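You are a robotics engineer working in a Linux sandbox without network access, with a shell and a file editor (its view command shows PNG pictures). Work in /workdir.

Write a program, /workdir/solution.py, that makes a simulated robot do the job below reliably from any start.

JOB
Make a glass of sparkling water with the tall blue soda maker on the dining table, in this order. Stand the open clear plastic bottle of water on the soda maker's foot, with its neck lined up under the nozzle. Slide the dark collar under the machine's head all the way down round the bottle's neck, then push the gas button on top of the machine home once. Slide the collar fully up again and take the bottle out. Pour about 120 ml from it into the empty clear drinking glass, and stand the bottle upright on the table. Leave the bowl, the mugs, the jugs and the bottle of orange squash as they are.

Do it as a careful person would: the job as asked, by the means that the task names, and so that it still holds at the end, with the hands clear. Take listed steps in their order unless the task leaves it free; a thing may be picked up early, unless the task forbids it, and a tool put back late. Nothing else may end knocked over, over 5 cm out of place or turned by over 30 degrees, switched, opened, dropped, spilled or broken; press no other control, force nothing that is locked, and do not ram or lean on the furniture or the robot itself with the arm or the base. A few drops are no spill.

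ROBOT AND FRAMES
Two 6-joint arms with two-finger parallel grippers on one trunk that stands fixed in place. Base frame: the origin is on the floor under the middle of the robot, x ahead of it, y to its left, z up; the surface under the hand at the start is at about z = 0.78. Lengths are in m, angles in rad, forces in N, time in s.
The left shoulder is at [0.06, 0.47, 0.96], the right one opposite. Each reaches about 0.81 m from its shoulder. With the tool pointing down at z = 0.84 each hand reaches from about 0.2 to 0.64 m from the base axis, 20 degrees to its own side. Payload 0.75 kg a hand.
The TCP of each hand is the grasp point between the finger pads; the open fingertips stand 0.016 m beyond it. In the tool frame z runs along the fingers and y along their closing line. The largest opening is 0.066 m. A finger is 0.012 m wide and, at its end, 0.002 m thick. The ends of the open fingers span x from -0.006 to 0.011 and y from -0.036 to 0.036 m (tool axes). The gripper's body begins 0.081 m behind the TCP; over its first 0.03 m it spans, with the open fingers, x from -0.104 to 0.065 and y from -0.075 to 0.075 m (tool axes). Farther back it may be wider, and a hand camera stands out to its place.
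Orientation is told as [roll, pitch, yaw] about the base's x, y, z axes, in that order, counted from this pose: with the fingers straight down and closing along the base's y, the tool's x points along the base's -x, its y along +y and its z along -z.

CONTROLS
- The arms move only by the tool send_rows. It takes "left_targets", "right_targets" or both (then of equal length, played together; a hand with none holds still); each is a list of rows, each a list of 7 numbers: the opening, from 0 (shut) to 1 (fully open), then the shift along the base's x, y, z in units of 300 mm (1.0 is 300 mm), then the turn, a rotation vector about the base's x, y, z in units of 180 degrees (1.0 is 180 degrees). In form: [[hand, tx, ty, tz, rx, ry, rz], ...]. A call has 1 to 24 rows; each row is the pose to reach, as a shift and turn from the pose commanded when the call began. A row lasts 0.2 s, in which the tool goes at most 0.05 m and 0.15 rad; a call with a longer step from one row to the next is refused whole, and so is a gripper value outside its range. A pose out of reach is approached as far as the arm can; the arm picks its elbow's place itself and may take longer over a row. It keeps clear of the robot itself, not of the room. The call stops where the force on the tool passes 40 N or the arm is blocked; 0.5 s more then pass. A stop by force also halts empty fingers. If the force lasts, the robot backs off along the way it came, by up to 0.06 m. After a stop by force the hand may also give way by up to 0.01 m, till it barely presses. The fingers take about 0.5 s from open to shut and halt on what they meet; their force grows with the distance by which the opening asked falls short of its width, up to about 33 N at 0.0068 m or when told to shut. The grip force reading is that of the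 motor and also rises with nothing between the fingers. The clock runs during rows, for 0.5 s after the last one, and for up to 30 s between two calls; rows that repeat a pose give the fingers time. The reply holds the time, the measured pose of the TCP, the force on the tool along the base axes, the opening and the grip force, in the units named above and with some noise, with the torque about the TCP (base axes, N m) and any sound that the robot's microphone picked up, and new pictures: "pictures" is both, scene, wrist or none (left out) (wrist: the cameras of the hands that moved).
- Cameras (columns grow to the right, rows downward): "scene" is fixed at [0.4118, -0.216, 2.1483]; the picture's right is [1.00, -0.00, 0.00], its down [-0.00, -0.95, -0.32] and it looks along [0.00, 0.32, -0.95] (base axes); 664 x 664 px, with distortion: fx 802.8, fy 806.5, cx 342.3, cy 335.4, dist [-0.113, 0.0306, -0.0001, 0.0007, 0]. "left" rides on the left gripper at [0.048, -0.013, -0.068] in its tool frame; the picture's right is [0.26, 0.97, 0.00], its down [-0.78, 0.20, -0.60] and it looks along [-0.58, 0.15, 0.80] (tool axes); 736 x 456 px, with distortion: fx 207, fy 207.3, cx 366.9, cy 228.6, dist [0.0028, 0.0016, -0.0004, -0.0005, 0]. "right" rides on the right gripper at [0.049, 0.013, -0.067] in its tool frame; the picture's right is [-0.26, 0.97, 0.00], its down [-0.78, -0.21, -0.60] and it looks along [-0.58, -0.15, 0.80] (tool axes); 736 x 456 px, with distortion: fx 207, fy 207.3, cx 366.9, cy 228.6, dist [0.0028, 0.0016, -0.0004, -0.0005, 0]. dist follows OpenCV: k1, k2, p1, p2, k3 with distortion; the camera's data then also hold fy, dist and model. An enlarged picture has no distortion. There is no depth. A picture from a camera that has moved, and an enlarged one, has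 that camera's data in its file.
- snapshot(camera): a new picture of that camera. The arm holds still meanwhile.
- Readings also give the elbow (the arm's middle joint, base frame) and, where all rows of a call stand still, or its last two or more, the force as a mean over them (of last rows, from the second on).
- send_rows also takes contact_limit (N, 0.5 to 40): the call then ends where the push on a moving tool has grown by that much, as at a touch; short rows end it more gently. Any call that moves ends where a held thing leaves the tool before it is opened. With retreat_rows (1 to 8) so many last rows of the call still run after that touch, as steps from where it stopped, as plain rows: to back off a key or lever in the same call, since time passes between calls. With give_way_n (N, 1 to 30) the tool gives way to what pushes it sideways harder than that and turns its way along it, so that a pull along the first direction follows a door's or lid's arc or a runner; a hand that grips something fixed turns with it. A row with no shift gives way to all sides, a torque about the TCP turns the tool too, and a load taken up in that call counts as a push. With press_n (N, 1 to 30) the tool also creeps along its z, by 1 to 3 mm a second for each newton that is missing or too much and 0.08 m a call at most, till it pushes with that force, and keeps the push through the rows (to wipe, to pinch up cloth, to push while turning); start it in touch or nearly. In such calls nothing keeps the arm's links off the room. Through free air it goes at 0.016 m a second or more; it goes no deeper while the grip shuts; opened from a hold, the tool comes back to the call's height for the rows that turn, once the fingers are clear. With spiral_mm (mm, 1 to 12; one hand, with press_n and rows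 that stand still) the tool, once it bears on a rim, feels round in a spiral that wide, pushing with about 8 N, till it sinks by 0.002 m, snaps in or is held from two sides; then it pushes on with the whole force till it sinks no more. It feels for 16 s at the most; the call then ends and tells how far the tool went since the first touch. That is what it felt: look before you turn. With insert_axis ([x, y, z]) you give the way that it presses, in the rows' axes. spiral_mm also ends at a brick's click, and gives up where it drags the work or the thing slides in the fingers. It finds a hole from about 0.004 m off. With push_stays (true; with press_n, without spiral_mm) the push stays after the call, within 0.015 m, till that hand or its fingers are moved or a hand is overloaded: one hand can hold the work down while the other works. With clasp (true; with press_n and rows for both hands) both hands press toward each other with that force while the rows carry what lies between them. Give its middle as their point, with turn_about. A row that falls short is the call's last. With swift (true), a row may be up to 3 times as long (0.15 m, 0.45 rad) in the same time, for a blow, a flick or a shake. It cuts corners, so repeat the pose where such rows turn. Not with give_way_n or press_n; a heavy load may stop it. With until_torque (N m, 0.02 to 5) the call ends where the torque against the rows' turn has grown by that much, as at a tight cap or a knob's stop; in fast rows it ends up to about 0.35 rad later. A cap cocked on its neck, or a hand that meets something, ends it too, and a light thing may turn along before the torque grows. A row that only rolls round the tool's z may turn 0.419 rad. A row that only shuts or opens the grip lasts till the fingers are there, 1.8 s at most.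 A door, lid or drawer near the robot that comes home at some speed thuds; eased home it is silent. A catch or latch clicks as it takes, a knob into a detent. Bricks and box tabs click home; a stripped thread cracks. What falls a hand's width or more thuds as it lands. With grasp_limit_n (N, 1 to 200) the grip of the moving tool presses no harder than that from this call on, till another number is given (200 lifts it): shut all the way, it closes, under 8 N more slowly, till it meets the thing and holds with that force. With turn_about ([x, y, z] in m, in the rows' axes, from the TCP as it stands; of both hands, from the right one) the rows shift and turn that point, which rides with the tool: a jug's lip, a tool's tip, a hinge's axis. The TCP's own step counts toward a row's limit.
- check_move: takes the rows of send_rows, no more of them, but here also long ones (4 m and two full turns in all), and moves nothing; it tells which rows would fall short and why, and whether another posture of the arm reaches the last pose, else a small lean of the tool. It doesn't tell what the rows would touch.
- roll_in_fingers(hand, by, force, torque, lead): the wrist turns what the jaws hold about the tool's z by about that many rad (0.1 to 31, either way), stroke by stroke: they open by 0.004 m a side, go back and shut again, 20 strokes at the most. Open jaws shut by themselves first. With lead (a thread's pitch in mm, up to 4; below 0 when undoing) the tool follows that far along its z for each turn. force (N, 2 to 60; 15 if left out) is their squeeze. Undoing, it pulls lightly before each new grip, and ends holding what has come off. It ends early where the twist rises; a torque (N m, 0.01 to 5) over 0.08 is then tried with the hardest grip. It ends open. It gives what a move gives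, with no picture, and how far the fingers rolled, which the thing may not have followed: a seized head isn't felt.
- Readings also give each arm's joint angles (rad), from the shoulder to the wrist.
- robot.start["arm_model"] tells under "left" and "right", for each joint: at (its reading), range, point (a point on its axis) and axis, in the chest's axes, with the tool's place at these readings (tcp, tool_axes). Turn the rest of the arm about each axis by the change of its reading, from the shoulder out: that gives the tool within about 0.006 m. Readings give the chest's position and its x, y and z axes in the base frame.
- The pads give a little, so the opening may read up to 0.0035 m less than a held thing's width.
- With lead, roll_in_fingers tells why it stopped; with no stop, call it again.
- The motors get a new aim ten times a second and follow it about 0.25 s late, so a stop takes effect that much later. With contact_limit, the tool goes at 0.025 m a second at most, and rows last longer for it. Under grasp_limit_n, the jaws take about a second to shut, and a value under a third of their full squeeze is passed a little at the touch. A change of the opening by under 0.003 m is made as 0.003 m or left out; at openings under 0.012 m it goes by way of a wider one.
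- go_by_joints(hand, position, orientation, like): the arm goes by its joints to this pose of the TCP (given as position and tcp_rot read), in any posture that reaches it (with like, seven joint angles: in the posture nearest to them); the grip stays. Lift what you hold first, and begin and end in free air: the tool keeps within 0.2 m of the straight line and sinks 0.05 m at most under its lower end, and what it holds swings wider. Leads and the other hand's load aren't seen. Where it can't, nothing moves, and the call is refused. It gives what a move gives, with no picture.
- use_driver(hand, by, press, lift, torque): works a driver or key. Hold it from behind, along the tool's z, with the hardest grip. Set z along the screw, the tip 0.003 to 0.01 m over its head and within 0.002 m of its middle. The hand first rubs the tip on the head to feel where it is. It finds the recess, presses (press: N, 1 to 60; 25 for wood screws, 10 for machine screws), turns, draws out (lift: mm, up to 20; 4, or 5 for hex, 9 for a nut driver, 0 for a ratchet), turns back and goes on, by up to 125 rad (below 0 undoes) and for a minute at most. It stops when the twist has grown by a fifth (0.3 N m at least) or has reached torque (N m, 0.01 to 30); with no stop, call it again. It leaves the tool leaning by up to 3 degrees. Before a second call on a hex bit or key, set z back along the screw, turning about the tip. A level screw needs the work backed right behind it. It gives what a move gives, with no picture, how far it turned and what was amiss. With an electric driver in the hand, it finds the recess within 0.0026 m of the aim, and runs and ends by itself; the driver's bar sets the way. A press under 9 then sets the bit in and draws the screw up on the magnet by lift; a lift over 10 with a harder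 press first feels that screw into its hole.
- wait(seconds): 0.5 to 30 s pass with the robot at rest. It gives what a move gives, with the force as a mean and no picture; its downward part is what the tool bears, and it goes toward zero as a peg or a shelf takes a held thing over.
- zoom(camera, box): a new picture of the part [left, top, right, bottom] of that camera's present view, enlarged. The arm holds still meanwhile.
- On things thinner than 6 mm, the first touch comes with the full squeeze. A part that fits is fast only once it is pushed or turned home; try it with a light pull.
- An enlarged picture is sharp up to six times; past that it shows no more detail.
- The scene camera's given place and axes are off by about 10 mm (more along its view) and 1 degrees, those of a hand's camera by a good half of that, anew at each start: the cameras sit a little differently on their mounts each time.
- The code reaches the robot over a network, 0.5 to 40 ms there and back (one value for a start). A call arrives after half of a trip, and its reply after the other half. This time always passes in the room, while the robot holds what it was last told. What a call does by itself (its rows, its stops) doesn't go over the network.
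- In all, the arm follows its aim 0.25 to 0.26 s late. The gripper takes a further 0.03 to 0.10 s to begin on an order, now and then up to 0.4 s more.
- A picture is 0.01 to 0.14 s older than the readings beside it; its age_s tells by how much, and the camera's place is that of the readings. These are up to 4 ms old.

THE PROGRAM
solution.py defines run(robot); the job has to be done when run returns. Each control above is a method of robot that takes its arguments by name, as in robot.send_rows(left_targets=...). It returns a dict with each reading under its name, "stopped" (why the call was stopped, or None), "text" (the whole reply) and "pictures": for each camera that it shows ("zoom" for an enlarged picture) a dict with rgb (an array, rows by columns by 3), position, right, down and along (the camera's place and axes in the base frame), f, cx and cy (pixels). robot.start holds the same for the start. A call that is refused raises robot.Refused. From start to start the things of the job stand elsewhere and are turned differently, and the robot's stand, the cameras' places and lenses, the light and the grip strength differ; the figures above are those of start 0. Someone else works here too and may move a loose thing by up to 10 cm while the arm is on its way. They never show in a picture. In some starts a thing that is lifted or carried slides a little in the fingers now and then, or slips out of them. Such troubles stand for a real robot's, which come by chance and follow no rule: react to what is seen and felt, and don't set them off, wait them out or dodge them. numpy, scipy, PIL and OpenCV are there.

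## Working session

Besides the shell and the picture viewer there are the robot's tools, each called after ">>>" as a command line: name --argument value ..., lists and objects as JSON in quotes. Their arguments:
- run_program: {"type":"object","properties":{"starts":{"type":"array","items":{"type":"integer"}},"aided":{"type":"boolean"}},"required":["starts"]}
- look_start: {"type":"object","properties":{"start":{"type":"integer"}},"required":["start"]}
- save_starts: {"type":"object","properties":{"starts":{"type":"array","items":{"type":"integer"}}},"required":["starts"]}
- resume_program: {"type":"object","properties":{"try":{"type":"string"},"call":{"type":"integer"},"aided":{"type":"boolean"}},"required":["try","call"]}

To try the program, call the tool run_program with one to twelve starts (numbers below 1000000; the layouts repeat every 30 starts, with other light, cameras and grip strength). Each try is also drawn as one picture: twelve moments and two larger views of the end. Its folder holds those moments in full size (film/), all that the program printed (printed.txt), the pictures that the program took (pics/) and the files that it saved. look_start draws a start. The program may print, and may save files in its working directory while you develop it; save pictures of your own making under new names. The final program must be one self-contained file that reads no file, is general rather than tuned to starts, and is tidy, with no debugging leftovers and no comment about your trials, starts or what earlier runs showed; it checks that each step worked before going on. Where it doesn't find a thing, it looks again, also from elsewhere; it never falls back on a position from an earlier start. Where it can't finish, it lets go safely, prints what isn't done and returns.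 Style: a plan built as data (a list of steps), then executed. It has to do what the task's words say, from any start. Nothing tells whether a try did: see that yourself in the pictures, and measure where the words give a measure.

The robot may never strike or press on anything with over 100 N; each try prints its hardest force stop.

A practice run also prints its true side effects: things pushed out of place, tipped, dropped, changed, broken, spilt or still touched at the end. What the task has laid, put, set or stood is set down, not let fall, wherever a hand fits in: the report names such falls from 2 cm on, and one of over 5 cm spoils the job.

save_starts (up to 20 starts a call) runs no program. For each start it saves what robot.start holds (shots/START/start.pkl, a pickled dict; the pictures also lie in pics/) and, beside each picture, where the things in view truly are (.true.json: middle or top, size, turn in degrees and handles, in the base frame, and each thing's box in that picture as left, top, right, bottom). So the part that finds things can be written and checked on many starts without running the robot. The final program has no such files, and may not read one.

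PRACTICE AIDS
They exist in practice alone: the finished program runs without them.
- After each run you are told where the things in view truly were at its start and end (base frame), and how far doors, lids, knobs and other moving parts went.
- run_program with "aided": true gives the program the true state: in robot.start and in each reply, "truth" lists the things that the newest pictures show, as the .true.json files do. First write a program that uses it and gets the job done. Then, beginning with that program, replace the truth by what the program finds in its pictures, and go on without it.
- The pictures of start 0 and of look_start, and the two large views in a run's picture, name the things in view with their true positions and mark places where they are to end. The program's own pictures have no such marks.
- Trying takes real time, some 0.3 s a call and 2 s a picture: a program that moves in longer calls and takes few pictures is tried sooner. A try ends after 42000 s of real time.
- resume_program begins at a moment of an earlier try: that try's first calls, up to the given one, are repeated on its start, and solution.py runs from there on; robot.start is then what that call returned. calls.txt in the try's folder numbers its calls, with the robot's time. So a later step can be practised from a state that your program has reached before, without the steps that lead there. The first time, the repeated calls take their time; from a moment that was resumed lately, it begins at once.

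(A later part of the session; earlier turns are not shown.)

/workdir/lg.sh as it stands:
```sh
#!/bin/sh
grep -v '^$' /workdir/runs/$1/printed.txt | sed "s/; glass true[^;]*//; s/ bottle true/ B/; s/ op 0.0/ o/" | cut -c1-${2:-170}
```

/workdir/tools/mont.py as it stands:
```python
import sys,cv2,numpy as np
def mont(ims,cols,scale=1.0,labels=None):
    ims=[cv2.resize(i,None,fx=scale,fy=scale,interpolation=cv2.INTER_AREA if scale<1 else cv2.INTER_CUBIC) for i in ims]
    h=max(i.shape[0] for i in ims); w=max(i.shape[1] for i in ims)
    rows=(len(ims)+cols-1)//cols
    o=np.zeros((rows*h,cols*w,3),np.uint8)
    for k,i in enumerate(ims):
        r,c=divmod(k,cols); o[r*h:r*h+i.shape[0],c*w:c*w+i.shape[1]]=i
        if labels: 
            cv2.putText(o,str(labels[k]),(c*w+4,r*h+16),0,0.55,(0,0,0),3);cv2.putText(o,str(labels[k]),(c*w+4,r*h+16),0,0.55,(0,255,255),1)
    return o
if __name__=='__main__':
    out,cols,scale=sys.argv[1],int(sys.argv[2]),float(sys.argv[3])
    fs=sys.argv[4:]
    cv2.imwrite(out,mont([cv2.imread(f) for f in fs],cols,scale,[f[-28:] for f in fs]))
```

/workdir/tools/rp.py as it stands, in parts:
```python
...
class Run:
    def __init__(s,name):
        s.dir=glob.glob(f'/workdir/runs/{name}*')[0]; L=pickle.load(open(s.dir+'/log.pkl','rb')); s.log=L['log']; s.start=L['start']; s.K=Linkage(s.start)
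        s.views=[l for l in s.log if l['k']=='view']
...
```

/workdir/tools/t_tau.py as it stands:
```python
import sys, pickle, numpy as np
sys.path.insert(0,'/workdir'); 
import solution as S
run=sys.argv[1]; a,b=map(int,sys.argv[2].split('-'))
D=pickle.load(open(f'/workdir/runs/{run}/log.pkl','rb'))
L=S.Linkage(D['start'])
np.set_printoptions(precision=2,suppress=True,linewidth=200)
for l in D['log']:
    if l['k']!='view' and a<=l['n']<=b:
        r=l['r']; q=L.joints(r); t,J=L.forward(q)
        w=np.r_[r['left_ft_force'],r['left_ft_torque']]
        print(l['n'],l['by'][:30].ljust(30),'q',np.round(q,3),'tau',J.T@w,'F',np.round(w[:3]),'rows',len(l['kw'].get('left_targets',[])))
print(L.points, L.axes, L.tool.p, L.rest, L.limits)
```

```bash
cd /workdir; ls runs | tr '\n' ' '; for r in runs/*_start6 runs/*_start10 runs/*_start9; do echo $r; grep -c "40 N" $r/printed.txt; done; python3 tools/t_tau.py 022_start7 30-62 | head -24;  python3 tools/t_tau.py 022_start7 349-373 | head -24
```

```text
003_start0 004_start0 005_start10 005_start6 005_start9 006_start1 006_start2 006_start3 006_start4 006_start5 006_start6 006_start7 006_start8 007_start6 008_start0 009_start0 010_start0 011_start0 012_start0 013_start0 015_start1 015_start10 015_start11 015_start12 015_start2 015_start3 015_start4 015_start5 015_start6 015_start7 015_start8 015_start9 016_start0 016_start17 016_start7 017_start0 017_start17 017_start7 018_start7 019_start7 020_start7 021_start7 022_start2 022_start21 022_start6 022_start7 runs/005_start6
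0
runs/006_start6
0
runs/007_start6
0
runs/015_start6
0
runs/022_start6
12
runs/005_start10
0
runs/015_start10
0
runs/005_start9
0
runs/015_start9
0
44 swing<rise<views<find<survey   q [ 0.48 -0.64  2.53 -0.09 -0.22  0.09] tau [ 0.46  1.05 -2.47  0.03 -0.46  0.07] F [ 9. -7.  3.] rows 0
45 swing<rise<views<find<survey   q [ 0.91 -0.2   1.43 -0.07  1.58  0.05] tau [-0.81  1.38  4.69 -0.4   2.39 -0.01] F [ -5.  10. -12.] rows 0
50 swing<rise<survey              q [ 0.51 -0.64  2.53 -0.09 -0.22  0.09] tau [ 0.5   1.02 -2.75  0.05 -0.57  0.09] F [10. -7.  4.] rows 0
53 swing<rise<go<reach_neck<pick_ q [ 0.51 -0.67  2.56 -0.09 -0.23  0.08] tau [ 0.61  0.95 -2.81  0.04 -0.58  0.1 ] F [ 9. -8.  4.] rows 0
54 swing<rise<go<reach_neck<pick_ q [ 1.06 -0.68  2.56 -0.09 -0.24  0.08] tau [ 0.23  1.61 -1.62  0.06 -0.23  0.09] F [  5. -10.   1.] rows 0
55 move<go<reach_neck<pick_up<sea q [ 1.07  0.22  2.29 -0.06 -0.93  0.05] tau [-0.45 -2.71  1.08  0.04 -0.63 -0.05] F [-4. 10.  6.] rows 10
56 move<settle<reach_neck<pick_up q [ 1.08  0.22  2.28 -0.06 -0.93  0.05] tau [ 0.54  5.11  3.91 -0.19  2.02 -0.  ] F [ -1.  -0. -10.] rows 3
59 move<settle<reach_neck<pick_up q [ 1.06  0.41  1.94 -0.07 -0.79  0.06] tau [ 0.23 -2.76  1.42 -0.22 -1.06 -0.1 ] F [-7. 13.  3.] rows 8
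60 move<settle<reach_neck<pick_up q [ 1.06  0.42  1.93 -0.07 -0.78  0.05] tau [ 0.73 -2.33  1.57 -0.31 -0.91 -0.08] F [-8. 12.  2.] rows 2
[[0.06 0.47 0.91]
 [0.06 0.47 0.96]
 [0.02 0.47 1.26]
 [0.21 0.47 1.33]
 [0.3  0.47 1.36]
 [0.3  0.47 1.25]] [[ 0.    0.   -1.  ]
 [-0.    1.    0.  ]
 [-0.    1.    0.  ]
 [-0.95 -0.   -0.32]
 [-0.    1.   -0.  ]
 [ 0.01  0.    1.  ]] [0.3  0.47 1.16] [-0.   -0.34  1.58  0.    1.9  -0.  ] [[-3.05  3.05]
 [-1.82  1.22]
 [ 0.03  3.11]
 [-3.05  3.05]
 [-1.83  2.2 ]
349 move<carry<stand_bottle        q [ 0.66 -0.14  2.63 -0.04 -0.93  0.05] tau [-0.78 -0.55  3.09  0.22 -0.11 -0.06] F [-8.  9. -2.] rows 9
351 move<carry<stand_bottle        q [ 0.82  0.02  2.38 -0.04 -0.8   0.05] tau [-0.41 -0.09  3.5   0.03  0.16 -0.06] F [-8. 10. -3.] rows 8
353 move<carry<stand_bottle        q [ 0.94  0.24  2.05 -0.04 -0.7   0.06] tau [-0.66 -0.06  3.89  0.16  0.19  0.03] F [-8. 13. -3.] rows 9
355 move<carry<stand_bottle        q [ 1.03  0.48  1.64 -0.04 -0.53  0.05] tau [-0.55  0.06  3.94  0.17  0.23  0.13] F [-9. 16. -3.] rows 9
357 move<settle<set_down<stand_bot q [ 1.03  0.51  1.66 -0.04 -0.58  0.06] tau [-0.16 -0.83 -1.24  0.1   0.04  0.05] F [ 2. -3.  2.] rows 3
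359 move<set_down<stand_bottle     q [ 1.03  0.52  1.66 -0.04 -0.59  0.06] tau [-1.27 -1.2  -1.46  0.15 -0.07 -0.09] F [ 4. -2.  3.] rows 2
360 move<push<set_down<stand_bottl q [ 1.03  0.52  1.66 -0.04 -0.59  0.06] tau [ 0.13 -1.39 -1.41  0.03 -0.13  0.03] F [ 1. -3.  3.] rows 2
361 push<set_down<stand_bottle     q [ 1.03  0.52  1.66 -0.04 -0.61  0.06] tau [-0.43 -1.25 -1.33  0.07 -0.08 -0.01] F [ 2. -2.  3.] rows 2
362 push<set_down<stand_bottle     q [ 1.03  0.53  1.67 -0.04 -0.61  0.06] tau [-0.31 -0.71 -1.17  0.05  0.07 -0.02] F [ 2. -3.  2.] rows 2
363 push<set_down<stand_bottle     q [ 1.03  0.54  1.67 -0.04 -0.62  0.06] tau [ 0.05 -0.97 -0.82  0.03  0.03  0.01] F [ 1. -1.  2.] rows 2
364 push<set_down<stand_bottle     q [ 1.03  0.55  1.67 -0.04 -0.63  0.06] tau [ 0.04 -1.35 -1.56  0.04 -0.09  0.04] F [ 2. -3.  3.] rows 2
365 push<set_down<stand_bottle     q [ 1.03  0.56  1.67 -0.04 -0.64  0.06] tau [ 0.23 -1.37 -1.42 -0.06 -0.03 -0.01] F [ 1. -3.  3.] rows 2
366 push<set_down<stand_bottle     q [ 1.03  0.56  1.67 -0.04 -0.65  0.06] tau [-0.17 -2.85 -1.69 -0.02 -0.43 -0.05] F [0. 0. 5.] rows 2
367 set_grip<let_go<set_down<stand q [ 1.03  0.56  1.67 -0.04 -0.65  0.06] tau [-0.35 -0.13 -0.11  0.04 -0.12  0.  ] F [0. 0. 0.] rows 2
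368 set_grip<let_go<set_down<stand q [ 1.03  0.56  1.67 -0.04 -0.65  0.06] tau [ 0.51 -0.47 -0.33 -0.07 -0.21  0.03] F [-1. -0.  1.] rows 4
369 move<glide<let_go<set_down<sta q [ 1.03  0.51  1.77 -0.04 -0.7   0.06] tau [ 0.21  4.59 -0.48  0.02  1.56  0.05] F [  8. -15.  -6.] rows 4
370 move<glide<let_go<set_down<sta q [ 1.03  0.46  1.87 -0.05 -0.75  0.06] tau [ 0.06  5.19 -0.12  0.1   1.83  0.1 ] F [  8. -14.  -7.] rows 3
371 move<glide<let_go<set_down<sta q [ 1.03  0.41  1.96 -0.05 -0.8   0.05] tau [-0.16  4.76 -0.4   0.11  1.74  0.05] F [  8. -14.  -6.] rows 3
373 move<let_go<set_down<stand_bot q [ 1.02  0.2   2.38 -0.04 -1.    0.04] tau [ 1.01  4.48 -0.07 -0.26  1.94  0.07] F [  5. -12.  -8.] rows 6
[[0.06 0.47 0.91]
 [0.06 0.47 0.96]
 [0.02 0.47 1.26]
 [0.21 0.47 1.33]
 [0.3  0.47 1.36]
```

```bash
cd /workdir; python3 tools/t_tau.py 022_start7 61-98 | head -26;  python3 tools/t_tau.py 022_start21 15-70 | grep -E "carry|pick_up<seat" | head -24; grep -n "stopped in row" runs/022_start6/printed.txt | head -3 | cut -c1-700
```

```text
63 move<glide<reach_neck<pick_up< q [ 1.06  0.47  1.84 -0.07 -0.74  0.05] tau [ 1.19 -1.84  2.15 -0.25 -0.73  0.03] F [-9. 13.  1.] rows 3
64 move<glide<reach_neck<pick_up< q [ 1.06  0.53  1.73 -0.07 -0.7   0.05] tau [-0.57 -2.86  1.36  0.05 -0.99 -0.04] F [-7. 14.  3.] rows 3
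65 move<glide<reach_neck<pick_up< q [ 1.06  0.59  1.61 -0.06 -0.64  0.05] tau [-0.65 -2.51  1.67 -0.02 -0.86 -0.08] F [-7. 16.  2.] rows 3
67 move<settle<reach_neck<pick_up q [ 1.06  0.59  1.62 -0.06 -0.64  0.05] tau [ 0.35  5.34 -0.05  0.07  1.74  0.12] F [  8. -17.  -6.] rows 3
68 set_grip<pick_up<seat_bottle   q [ 1.06  0.59  1.62 -0.06 -0.64  0.05] tau [ 0.41  1.31 -2.71  0.11  0.43  0.14] F [  8. -16.  -0.] rows 4
69 move<pick_up<seat_bottle       q [ 1.06  0.55  1.61 -0.06 -0.58  0.05] tau [-0.15 10.35  7.04 -0.1   2.84 -0.03] F [  0.   1. -16.] rows 7
72 move<settle<carry<seat_bottle  q [ 1.06  0.54  1.62 -0.07 -0.59  0.04] tau [-0.34  8.78  1.44  0.17  2.6   0.09] F [ 11. -20. -11.] rows 3
73 move<settle<carry<seat_bottle  q [ 1.06  0.53  1.62 -0.06 -0.59  0.04] tau [-1.21  8.8   2.12  0.07  2.35 -0.1 ] F [ 11. -16. -12.] rows 2
74 move<carry<seat_bottle         q [ 0.93  0.35  1.95 -0.07 -0.73  0.04] tau [ 0.67  7.92  1.59 -0.2   2.71 -0.02] F [ 10. -15. -11.] rows 9
76 move<carry<seat_bottle         q [ 0.75  0.21  2.19 -0.07 -0.82  0.05] tau [ 1.16  7.48  1.37 -0.31  2.76  0.01] F [ 11. -13. -11.] rows 9
79 move<settle<shift<seat_bottle  q [ 0.75  0.2   2.2  -0.06 -0.83  0.04] tau [-0.44  7.64  1.51  0.24  2.89  0.13] F [ 13. -11. -12.] rows 2
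81 move<shift<seat_bottle         q [ 0.72  0.21  2.17 -0.06 -0.83  0.02] tau [-0.07 -0.02  3.63 -0.08  0.1   0.  ] F [-10.  10.  -2.] rows 4
83 move<shift<seat_bottle         q [ 0.67  0.23  2.14 -0.07 -0.81  0.03] tau [ 0.77 -0.96  2.82 -0.17 -0.34  0.09] F [-12.   8.  -1.] rows 3
85 move<settle<shift<seat_bottle  q [ 0.67  0.25  2.14 -0.06 -0.83  0.04] tau [-0.74 -1.04 -1.39  0.12 -0.11 -0.09] F [ 3. -1.  3.] rows 2
86 move<shift<seat_bottle         q [ 0.64  0.27  2.1  -0.07 -0.81  0.05] tau [ 0.37 -0.15  3.49 -0.25 -0.06 -0.05] F [-12.   8.  -2.] rows 3
88 move<shift<seat_bottle         q [ 0.59  0.3   2.06 -0.07 -0.8   0.07] tau [ 1.04 -0.04  3.59 -0.29 -0.05  0.02] F [-13.   7.  -2.] rows 3
90 move<settle<shift<seat_bottle  q [ 0.59  0.29  2.05 -0.07 -0.76  0.05] tau [-0.53  8.8   6.33  0.05  2.86  0.02] F [  1.   1. -16.] rows 3
91 move<shift<seat_bottle         q [ 0.56  0.31  2.01 -0.06 -0.74  0.04] tau [ 1.02  0.11  3.85 -0.31  0.1  -0.02] F [-14.   7.  -3.] rows 4
93 move<settle<shift<seat_bottle  q [ 0.56  0.33  2.   -0.06 -0.74  0.05] tau [ 0.3  -0.37  3.37 -0.16  0.5  -0.03] F [-12.   7.   0.] rows 2
94 move<shift<seat_bottle         q [ 0.52  0.35  1.96 -0.06 -0.72  0.05] tau [ 0.01 -0.08  3.71 -0.06  0.02  0.  ] F [-14.   8.  -2.] rows 3
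96 move<shift<seat_bottle         q [ 0.49  0.38  1.9  -0.06 -0.69  0.04] tau [-0.2  -0.16  3.97 -0.09  0.06 -0.06] F [-15.   9.  -2.] rows 3
98 move<settle<set_down<seat_bott q [ 0.49  0.38  1.9  -0.05 -0.69  0.04] tau [-0.5   0.1   3.76 -0.01  0.73 -0.05] F [-12.   8.  -1.] rows 2
[[0.06 0.47 0.91]
 [0.06 0.47 0.96]
 [0.02 0.47 1.26]
 [0.21 0.47 1.33]
27 set_grip<pick_up<seat_bottle   q [ 0.73  0.56  1.69 -0.02 -0.69  0.02] tau [-0.06 -2.8   0.43 -0.09 -0.76 -0.15] F [-8.  7.  4.] rows 4
28 move<pick_up<seat_bottle       q [ 0.73  0.52  1.67 -0.02 -0.63  0.03] tau [-0.14  9.88  6.84 -0.01  2.85 -0.  ] F [ -0.   1. -16.] rows 10
31 move<settle<carry<seat_bottle  q [ 0.73  0.53  1.67 -0.02 -0.62  0.04] tau [ 0.91 -0.45  3.76 -0.13 -0.05  0.04] F [-16.  12.  -2.] rows 4
32 move<settle<carry<seat_bottle  q [ 0.73  0.54  1.66 -0.02 -0.62  0.04] tau [ 0.18 -0.81  3.4  -0.1   0.33 -0.04] F [-14.  12.   0.] rows 2
33 move<carry<seat_bottle         q [ 0.79  0.31  2.06 -0.01 -0.79  0.03] tau [-0.76  8.38  1.58  0.29  2.86  0.09] F [ 14. -12. -13.] rows 10
35 move<carry<seat_bottle         q [ 0.74  0.24  2.18 -0.02 -0.83  0.04] tau [ 1.1   7.82  1.43 -0.26  2.82  0.01] F [ 11. -13. -12.] rows 4
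32:35 t36 move<settle<carry<seat_bottle [-70.0, -300.6, 218.0] F[-10, 12, -1] pitch 1.9 roll 4.1 op 0.035 !! stopped in row 5 (left hand): the force on the tool passed its limit at 40 N (the readings are from after the stop); the commanded pose is now the measured one ['stopped in row 5 (left hand): the force on the tool passed its limit at 40 N (the readings are from after the stop); the commanded pose is now the measured one']
33:Trying to stand the bottle under the nozzle: stopped in row 5 (left hand): the force on the tool passed its limit at 40 N (the readings are from after the stop); the commanded pose is now the measured one.
76:78 t81 move<settle<carry<seat_bottle [-60.9, -304.7, 220.2] F[-4, 4, 1] pitch 2.6 roll 5.2 op 0.035 !! stopped in row 5 (left hand): the force on the tool passed its limit at 40 N (the readings are from after the stop); the commanded pose is now the measured one ['stopped in row 5 (left hand): the force on the tool passed its limit at 40 N (the readings are from after the stop); the commanded pose is now the measured one']
```

```bash
cd /workdir; ./lg.sh 022_start2 200 | grep -n -E "^Trying|^Done|^Not" ; ./lg.sh 022_start2 200 | sed -n '1,36p'
```

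```text
5:Done: find the soda maker, the bottle and the glass.
19:Trying to stand the bottle under the nozzle: the bottle has been moved.
83:Done: stand the bottle under the nozzle.
116:Done: slide the collar down.
138:Done: push the gas button.
176:Trying to slide the collar up: the collar is not at its stop.
207:Trying to slide the collar up: the collar is not at its stop.
239:Done: slide the collar up.
276:Done: take the bottle out.
287:Trying to pour 120 ml into the glass: the bottle has slid in the fingers.
319:Trying to pour 120 ml into the glass: the bottle is not where it was seen.
338:Trying to pour 120 ml into the glass: the bottle is not where it was seen.
356:Trying to pour 120 ml into the glass: the bottle is not where it was seen.
374:Trying to pour 120 ml into the glass: the bottle is not where it was seen.
392:Trying to pour 120 ml into the glass: the bottle is not where it was seen.
397:Not done: pour 120 ml into the glass; stand the bottle on the table.
   3 locate ('bottle',) -> 1.0 [1.0, 0.79, 0.48, 0.48, 0.48] base [-242.1, -157.7, 0.1] B [-235.0, -158.0, 114.0] tilt 0 err [-7.0, 0.2, 0.1]; collar 0.0006/-0.0000
   5 locate ('glass',) -> 1.0 [0.93, 0.93, 0.93] B [-235.0, -158.0, 114.0] tilt 0 err [-6.5, 0.6, 0.2]; collar 0.0006/-0.0000
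6 t6 swing<rise<survey [-220.0, 115.9, 338.7] F[11, -4, 3] pitch 5.2 roll 5.2 o66
   7 look () -> 1.0 [0.88] B [-235.0, -158.0, 114.0] tilt 0 err [-6.1, -3.0, 0.2]; collar 0.0006/-0.0000
Done: find the soda maker, the bottle and the glass.
   8 locate ('bottle',) -> 1.0 [0.49, 0.32, 0.5] base [-240.7, -160.8, 0.2] B [-235.0, -158.0, 114.0] tilt 0 err [-5.6, -2.8, 0.2]; collar 0.0006/-0.0000
9 t8 swing<rise<go<reach_neck<pick_up<seat_bottle [-227.5, 103.8, 340.4] F[9, -3, -1] pitch 4.7 roll 5.7 o66
10 t9 swing<rise<go<reach_neck<pick_up<seat_bottle [-336.3, -14.8, 340.9] F[2, -5, 4] pitch 4.3 roll 5.5 o66
11 t11 move<go<reach_neck<pick_up<seat_bottle [-332.5, -29.4, 216.9] F[1, -1, 9] pitch 0.4 roll 2.4 o66
12 t12 move<settle<reach_neck<pick_up<seat_bottle [-330.0, -28.2, 218.1] F[-6, 5, 8] pitch -0.4 roll 2.0 o66
   13 locate ('bottle',) -> 1.0 [0.49, 0.5, 0.49] base [-240.4, -160.8, 0.2] B [-235.0, -158.0, 114.0] tilt 0 err [-5.3, -2.9, 0.2]; collar 0.0006/-0.0000
   14 look ('bottle',) -> 1.0 [1.0, 0.67] base [-234.3, -158.9, 0.2] B [-235.0, -158.0, 114.0] tilt 0 err [0.9, -1.0, 0.2]; collar 0.0006/-0.0000
15 t15 move<settle<reach_neck<pick_up<seat_bottle [-272.8, -98.8, 219.4] F[-8, 8, 4] pitch -0.1 roll 1.5 o66
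16 t16 move<settle<reach_neck<pick_up<seat_bottle [-272.3, -101.5, 217.3] F[-5, 10, 5] pitch 0.1 roll 1.7 o66
17 t17 move<settle<reach_neck<pick_up<seat_bottle [-274.6, -101.4, 217.9] F[8, -9, -9] pitch 0.2 roll 1.2 o66
   18 locate ('bottle',) -> 1.0 [0.53, 0.5, 0.5] base [-324.5, -57.6, 0.3] B [-235.0, -158.0, 114.0] tilt 0 err [-89.5, 100.4, 0.3]; collar 0.0006/-0.0000
   19 locate ('bottle',) -> 0.0 [0.46, 0.35, 0.17] base [-324.5, -57.6, 0.3] B [-235.0, -158.0, 114.0] tilt 0 err [-89.5, 100.4, 0.3]; collar 0.0006/-0.0000
   21 locate ('bottle',) -> 1.0 [0.12, 0.49, 0.51] base [-234.4, -158.2, 0.2] B [-235.0, -158.0, 114.0] tilt 0 err [0.7, -0.3, 0.2]; collar 0.0006/-0.0000
Trying to stand the bottle under the nozzle: the bottle has been moved.
22 t21 move<recover [-350.8, 9.9, 213.5] F[5, -11, -11] pitch 0.8 roll 1.4 o66
23 t22 swing<rise<recover [-333.5, -15.6, 333.8] F[1, -4, -10] pitch 5.2 roll 5.8 o66
24 t24 swing<rise<recover [-222.3, 110.2, 334.5] F[4, -3, -5] pitch 5.3 roll 6.0 o66
   25 look () -> 1.0 [0.87] B [-235.0, -158.0, 114.0] tilt 0 err [0.6, -0.2, 0.2]; collar 0.0006/-0.0000
   26 locate ('bottle',) -> 1.0 [0.49, 0.49, 0.25] base [-234.7, -158.7, 0.2] B [-235.0, -158.0, 114.0] tilt 0 err [0.4, -0.8, 0.2]; collar 0.0006/-0.0000
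27 t25 swing<rise<go<reach_neck<pick_up<seat_bottle [-222.9, 113.9, 337.5] F[-2, 2, -9] pitch 4.6 roll 6.0 o66
28 t26 swing<rise<go<reach_neck<pick_up<seat_bottle [-333.3, -12.4, 338.7] F[-4, 5, -2] pitch 4.6 roll 6.1 o66
29 t28 move<go<reach_neck<pick_up<seat_bottle [-330.2, -33.7, 214.9] F[4, -1, 10] pitch 0.6 roll 3.5 o66
30 t30 move<settle<reach_neck<pick_up<seat_bottle [-326.3, -25.3, 218.1] F[6, -10, -14] pitch -0.0 roll 2.3 o66
   31 locate ('bottle',) -> 1.0 [0.48, 0.49, 0.48] base [-234.5, -159.0, 0.3] B [-235.0, -158.0, 114.0] tilt 0 err [0.6, -1.1, 0.3]; collar 0.0006/-0.0000
   32 look ('bottle',) -> 1.0 [1.0, 0.67] base [-234.5, -158.4, 0.3] B [-235.0, -158.0, 114.0] tilt 0 err [0.7, -0.6, 0.3]; collar 0.0006/-0.0000
33 t32 move<settle<reach_neck<pick_up<seat_bottle [-273.6, -100.2, 221.0] F[-5, 10, 3] pitch -0.5 roll 1.8 o66
34 t33 move<settle<reach_neck<pick_up<seat_bottle [-272.6, -101.2, 217.2] F[-5, 9, 2] pitch 0.3 roll 1.4 o66
35 t34 move<settle<reach_neck<pick_up<seat_bottle [-273.5, -100.1, 217.2] F[8, -9, -7] pitch 0.1 roll 2.0 o66
36 t35 move<settle<reach_neck<pick_up<seat_bottle [-274.9, -101.1, 216.6] F[1, 2, -14] pitch 0.5 roll 1.9 o66
37 t36 move<settle<reach_neck<pick_up<seat_bottle [-273.9, -100.6, 219.0] F[-1, -2, -8] pitch -0.2 roll 1.5 o66
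   38 locate ('bottle',) -> 1.0 [0.11, 0.51, 0.48] base [-234.3, -158.1, 0.3] B [-235.0, -158.0, 114.0] tilt 0 err [0.9, -0.2, 0.2]; collar 0.0006/-0.0000
```

```bash
cd /workdir; cat tools/viz.py; python3 tools/rp.py 022_start2 3 1 13 18 21
```

```text
import cv2,numpy as np,sys
sys.path.insert(0,'/workdir/tools')
from mont import mont
def overlay(B,v,names,sc=1,x=None,upright=False,crop=False):
    im=cv2.resize(v.picture['rgb'][:,:,::-1],None,fx=sc,fy=sc,interpolation=cv2.INTER_CUBIC); allp=[]
    for n in names:
        o,p,nn,reach=B.lay(v,n,x)
        if not len(p): continue
        off,st=v.nearest_edges(o.kind,p,nn,reach,2); allp.append(p)
        for u,a,b in zip(p,off,st):
            cv2.circle(im,tuple((((u+.5)*sc-.5)*16).astype(int).tolist()),18,(0,255,0) if b>.4 and abs(a)<1.3 else (0,0,255),-1,cv2.LINE_AA,4)
    if crop and allp:
        p=np.vstack(allp)*sc; c=(p.min(0)+p.max(0))/2; im=cv2.getRectSubPix(im,crop,tuple(c))
    if upright and v.told.R[2,1]>.3 and v.on_hand: im=im[::-1,::-1]
    return np.ascontiguousarray(im)
def show(ims,cols,sc=1,lab=None): cv2.imwrite('/workdir/view/a.png',mont(ims,cols,sc,lab))Traceback (most recent call last):
  File "/workdir/tools/rp.py", line 27, in <module>
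    v,B,l=R.get(int(n)); names=[t for t in l['tag'] if t in B.home]
          ~~~~~^^^^^^^^
  File "/workdir/tools/rp.py", line 14, in get
    if isinstance(l,int): l=[v for v in s.views if v['n']==l][0]
                            ~~~~~~~~~~~~~~~~~~~~~~~~~~~~~~~~~^^^
IndexError: list index out of range
```

View /workdir/view/a.png

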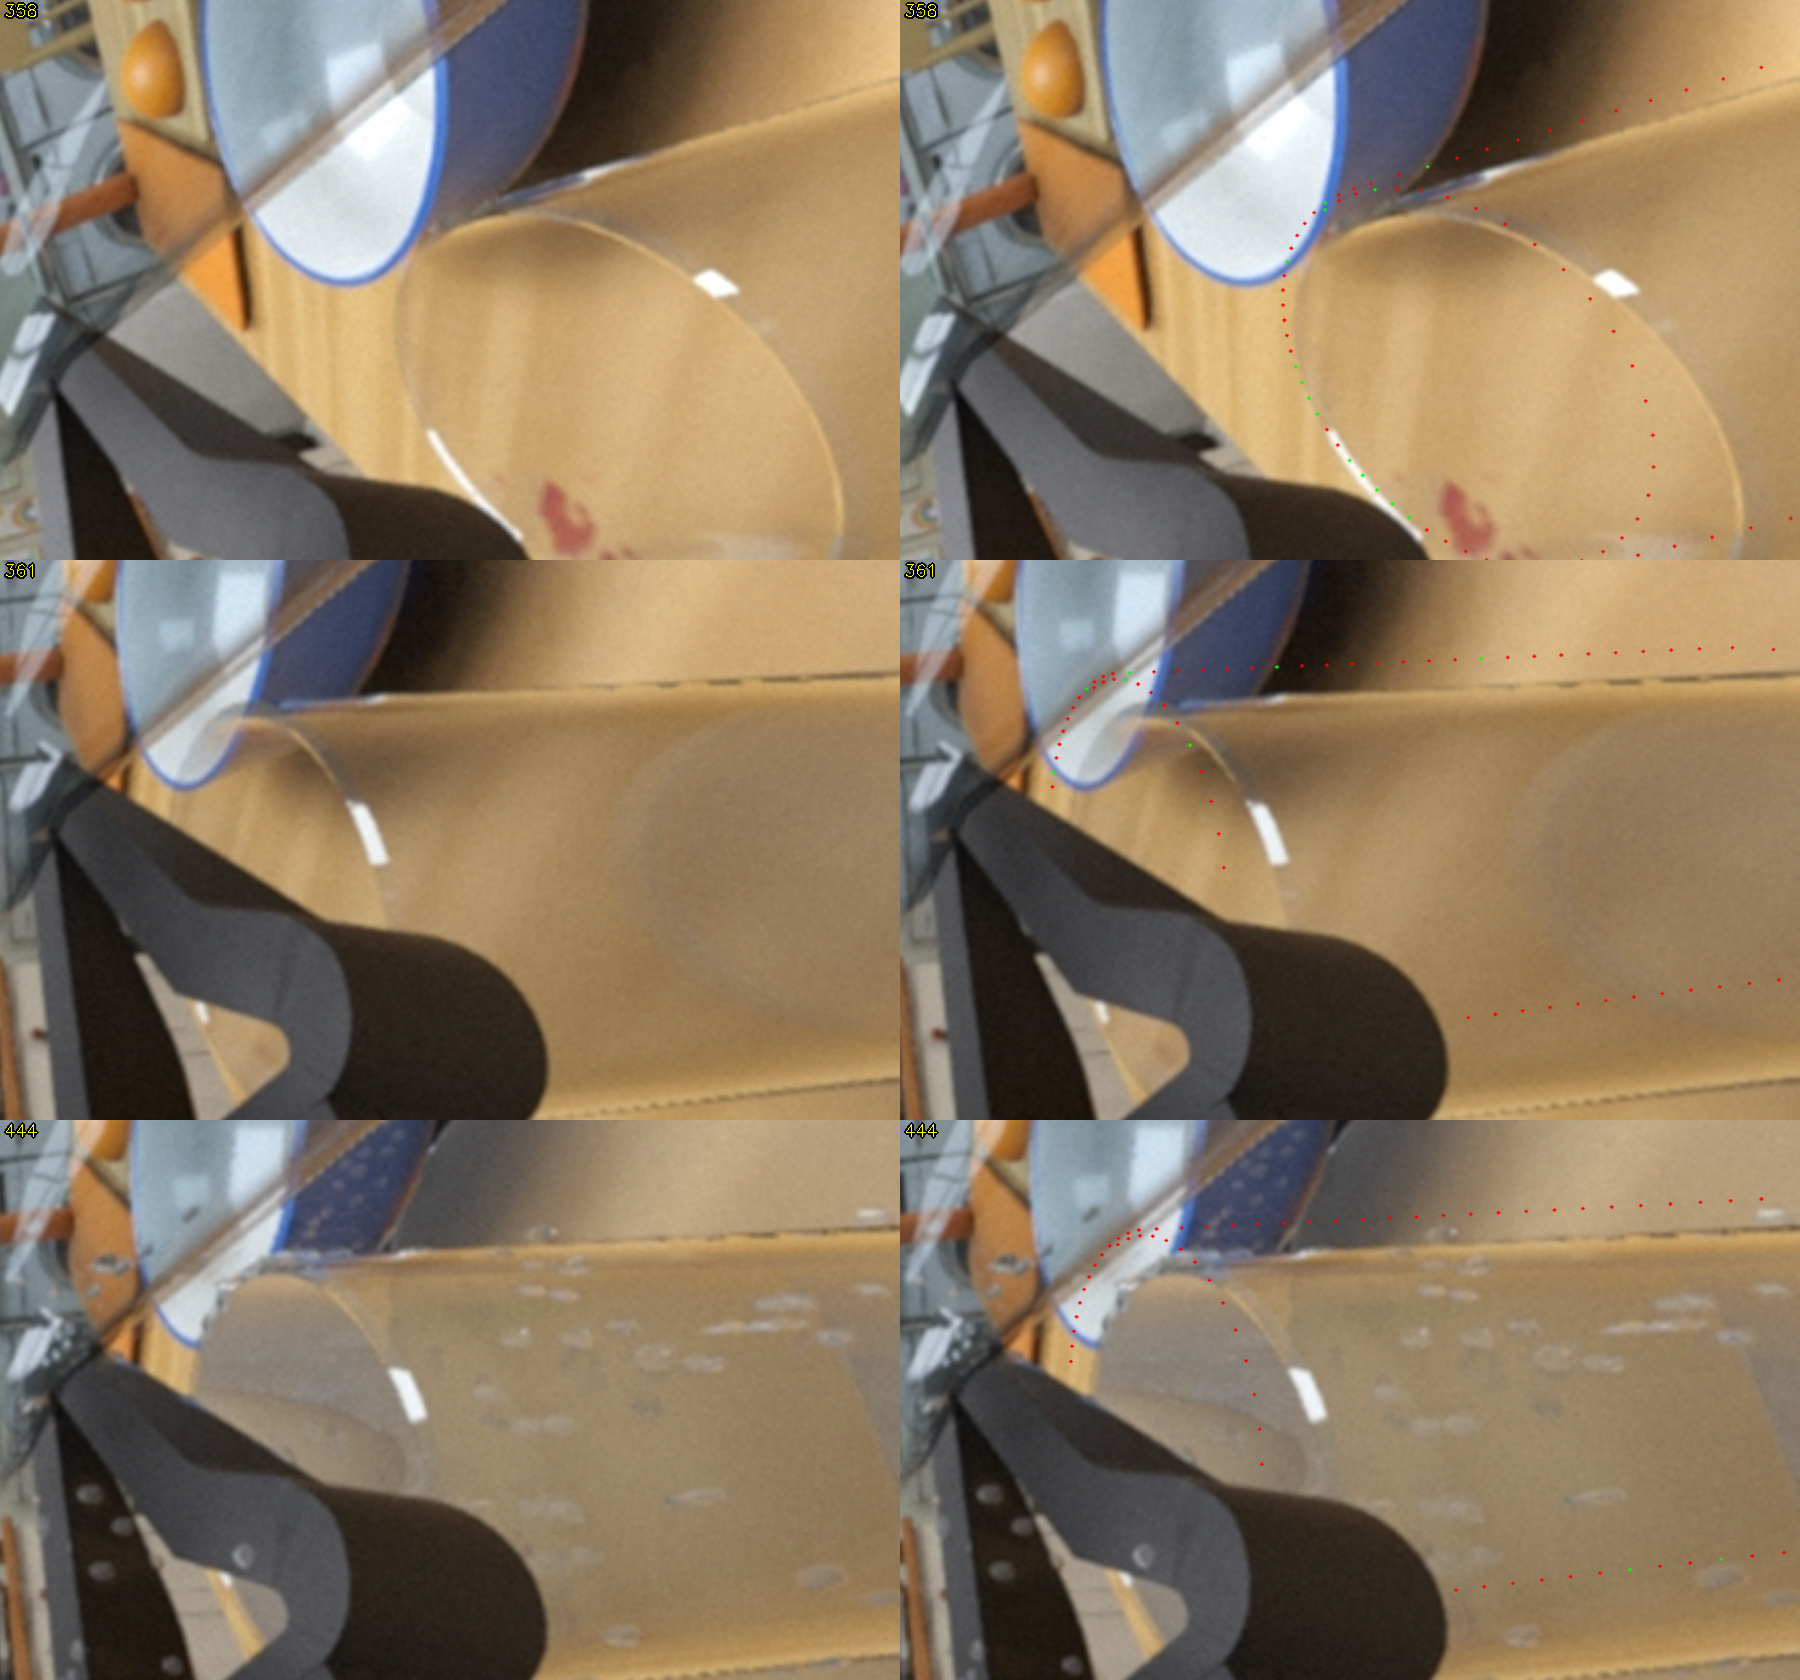

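```bash
cd /workdir; sed -i "s#s.dir=glob.glob(f'/workdir/runs/{name}\*')\[0\]#s.dir=sorted(glob.glob(f'/workdir/runs/{name}*'))[0]#" tools/rp.py; python3 tools/rp.py 022_start2 3 1 13 18 21
```

```text
(no output)
```

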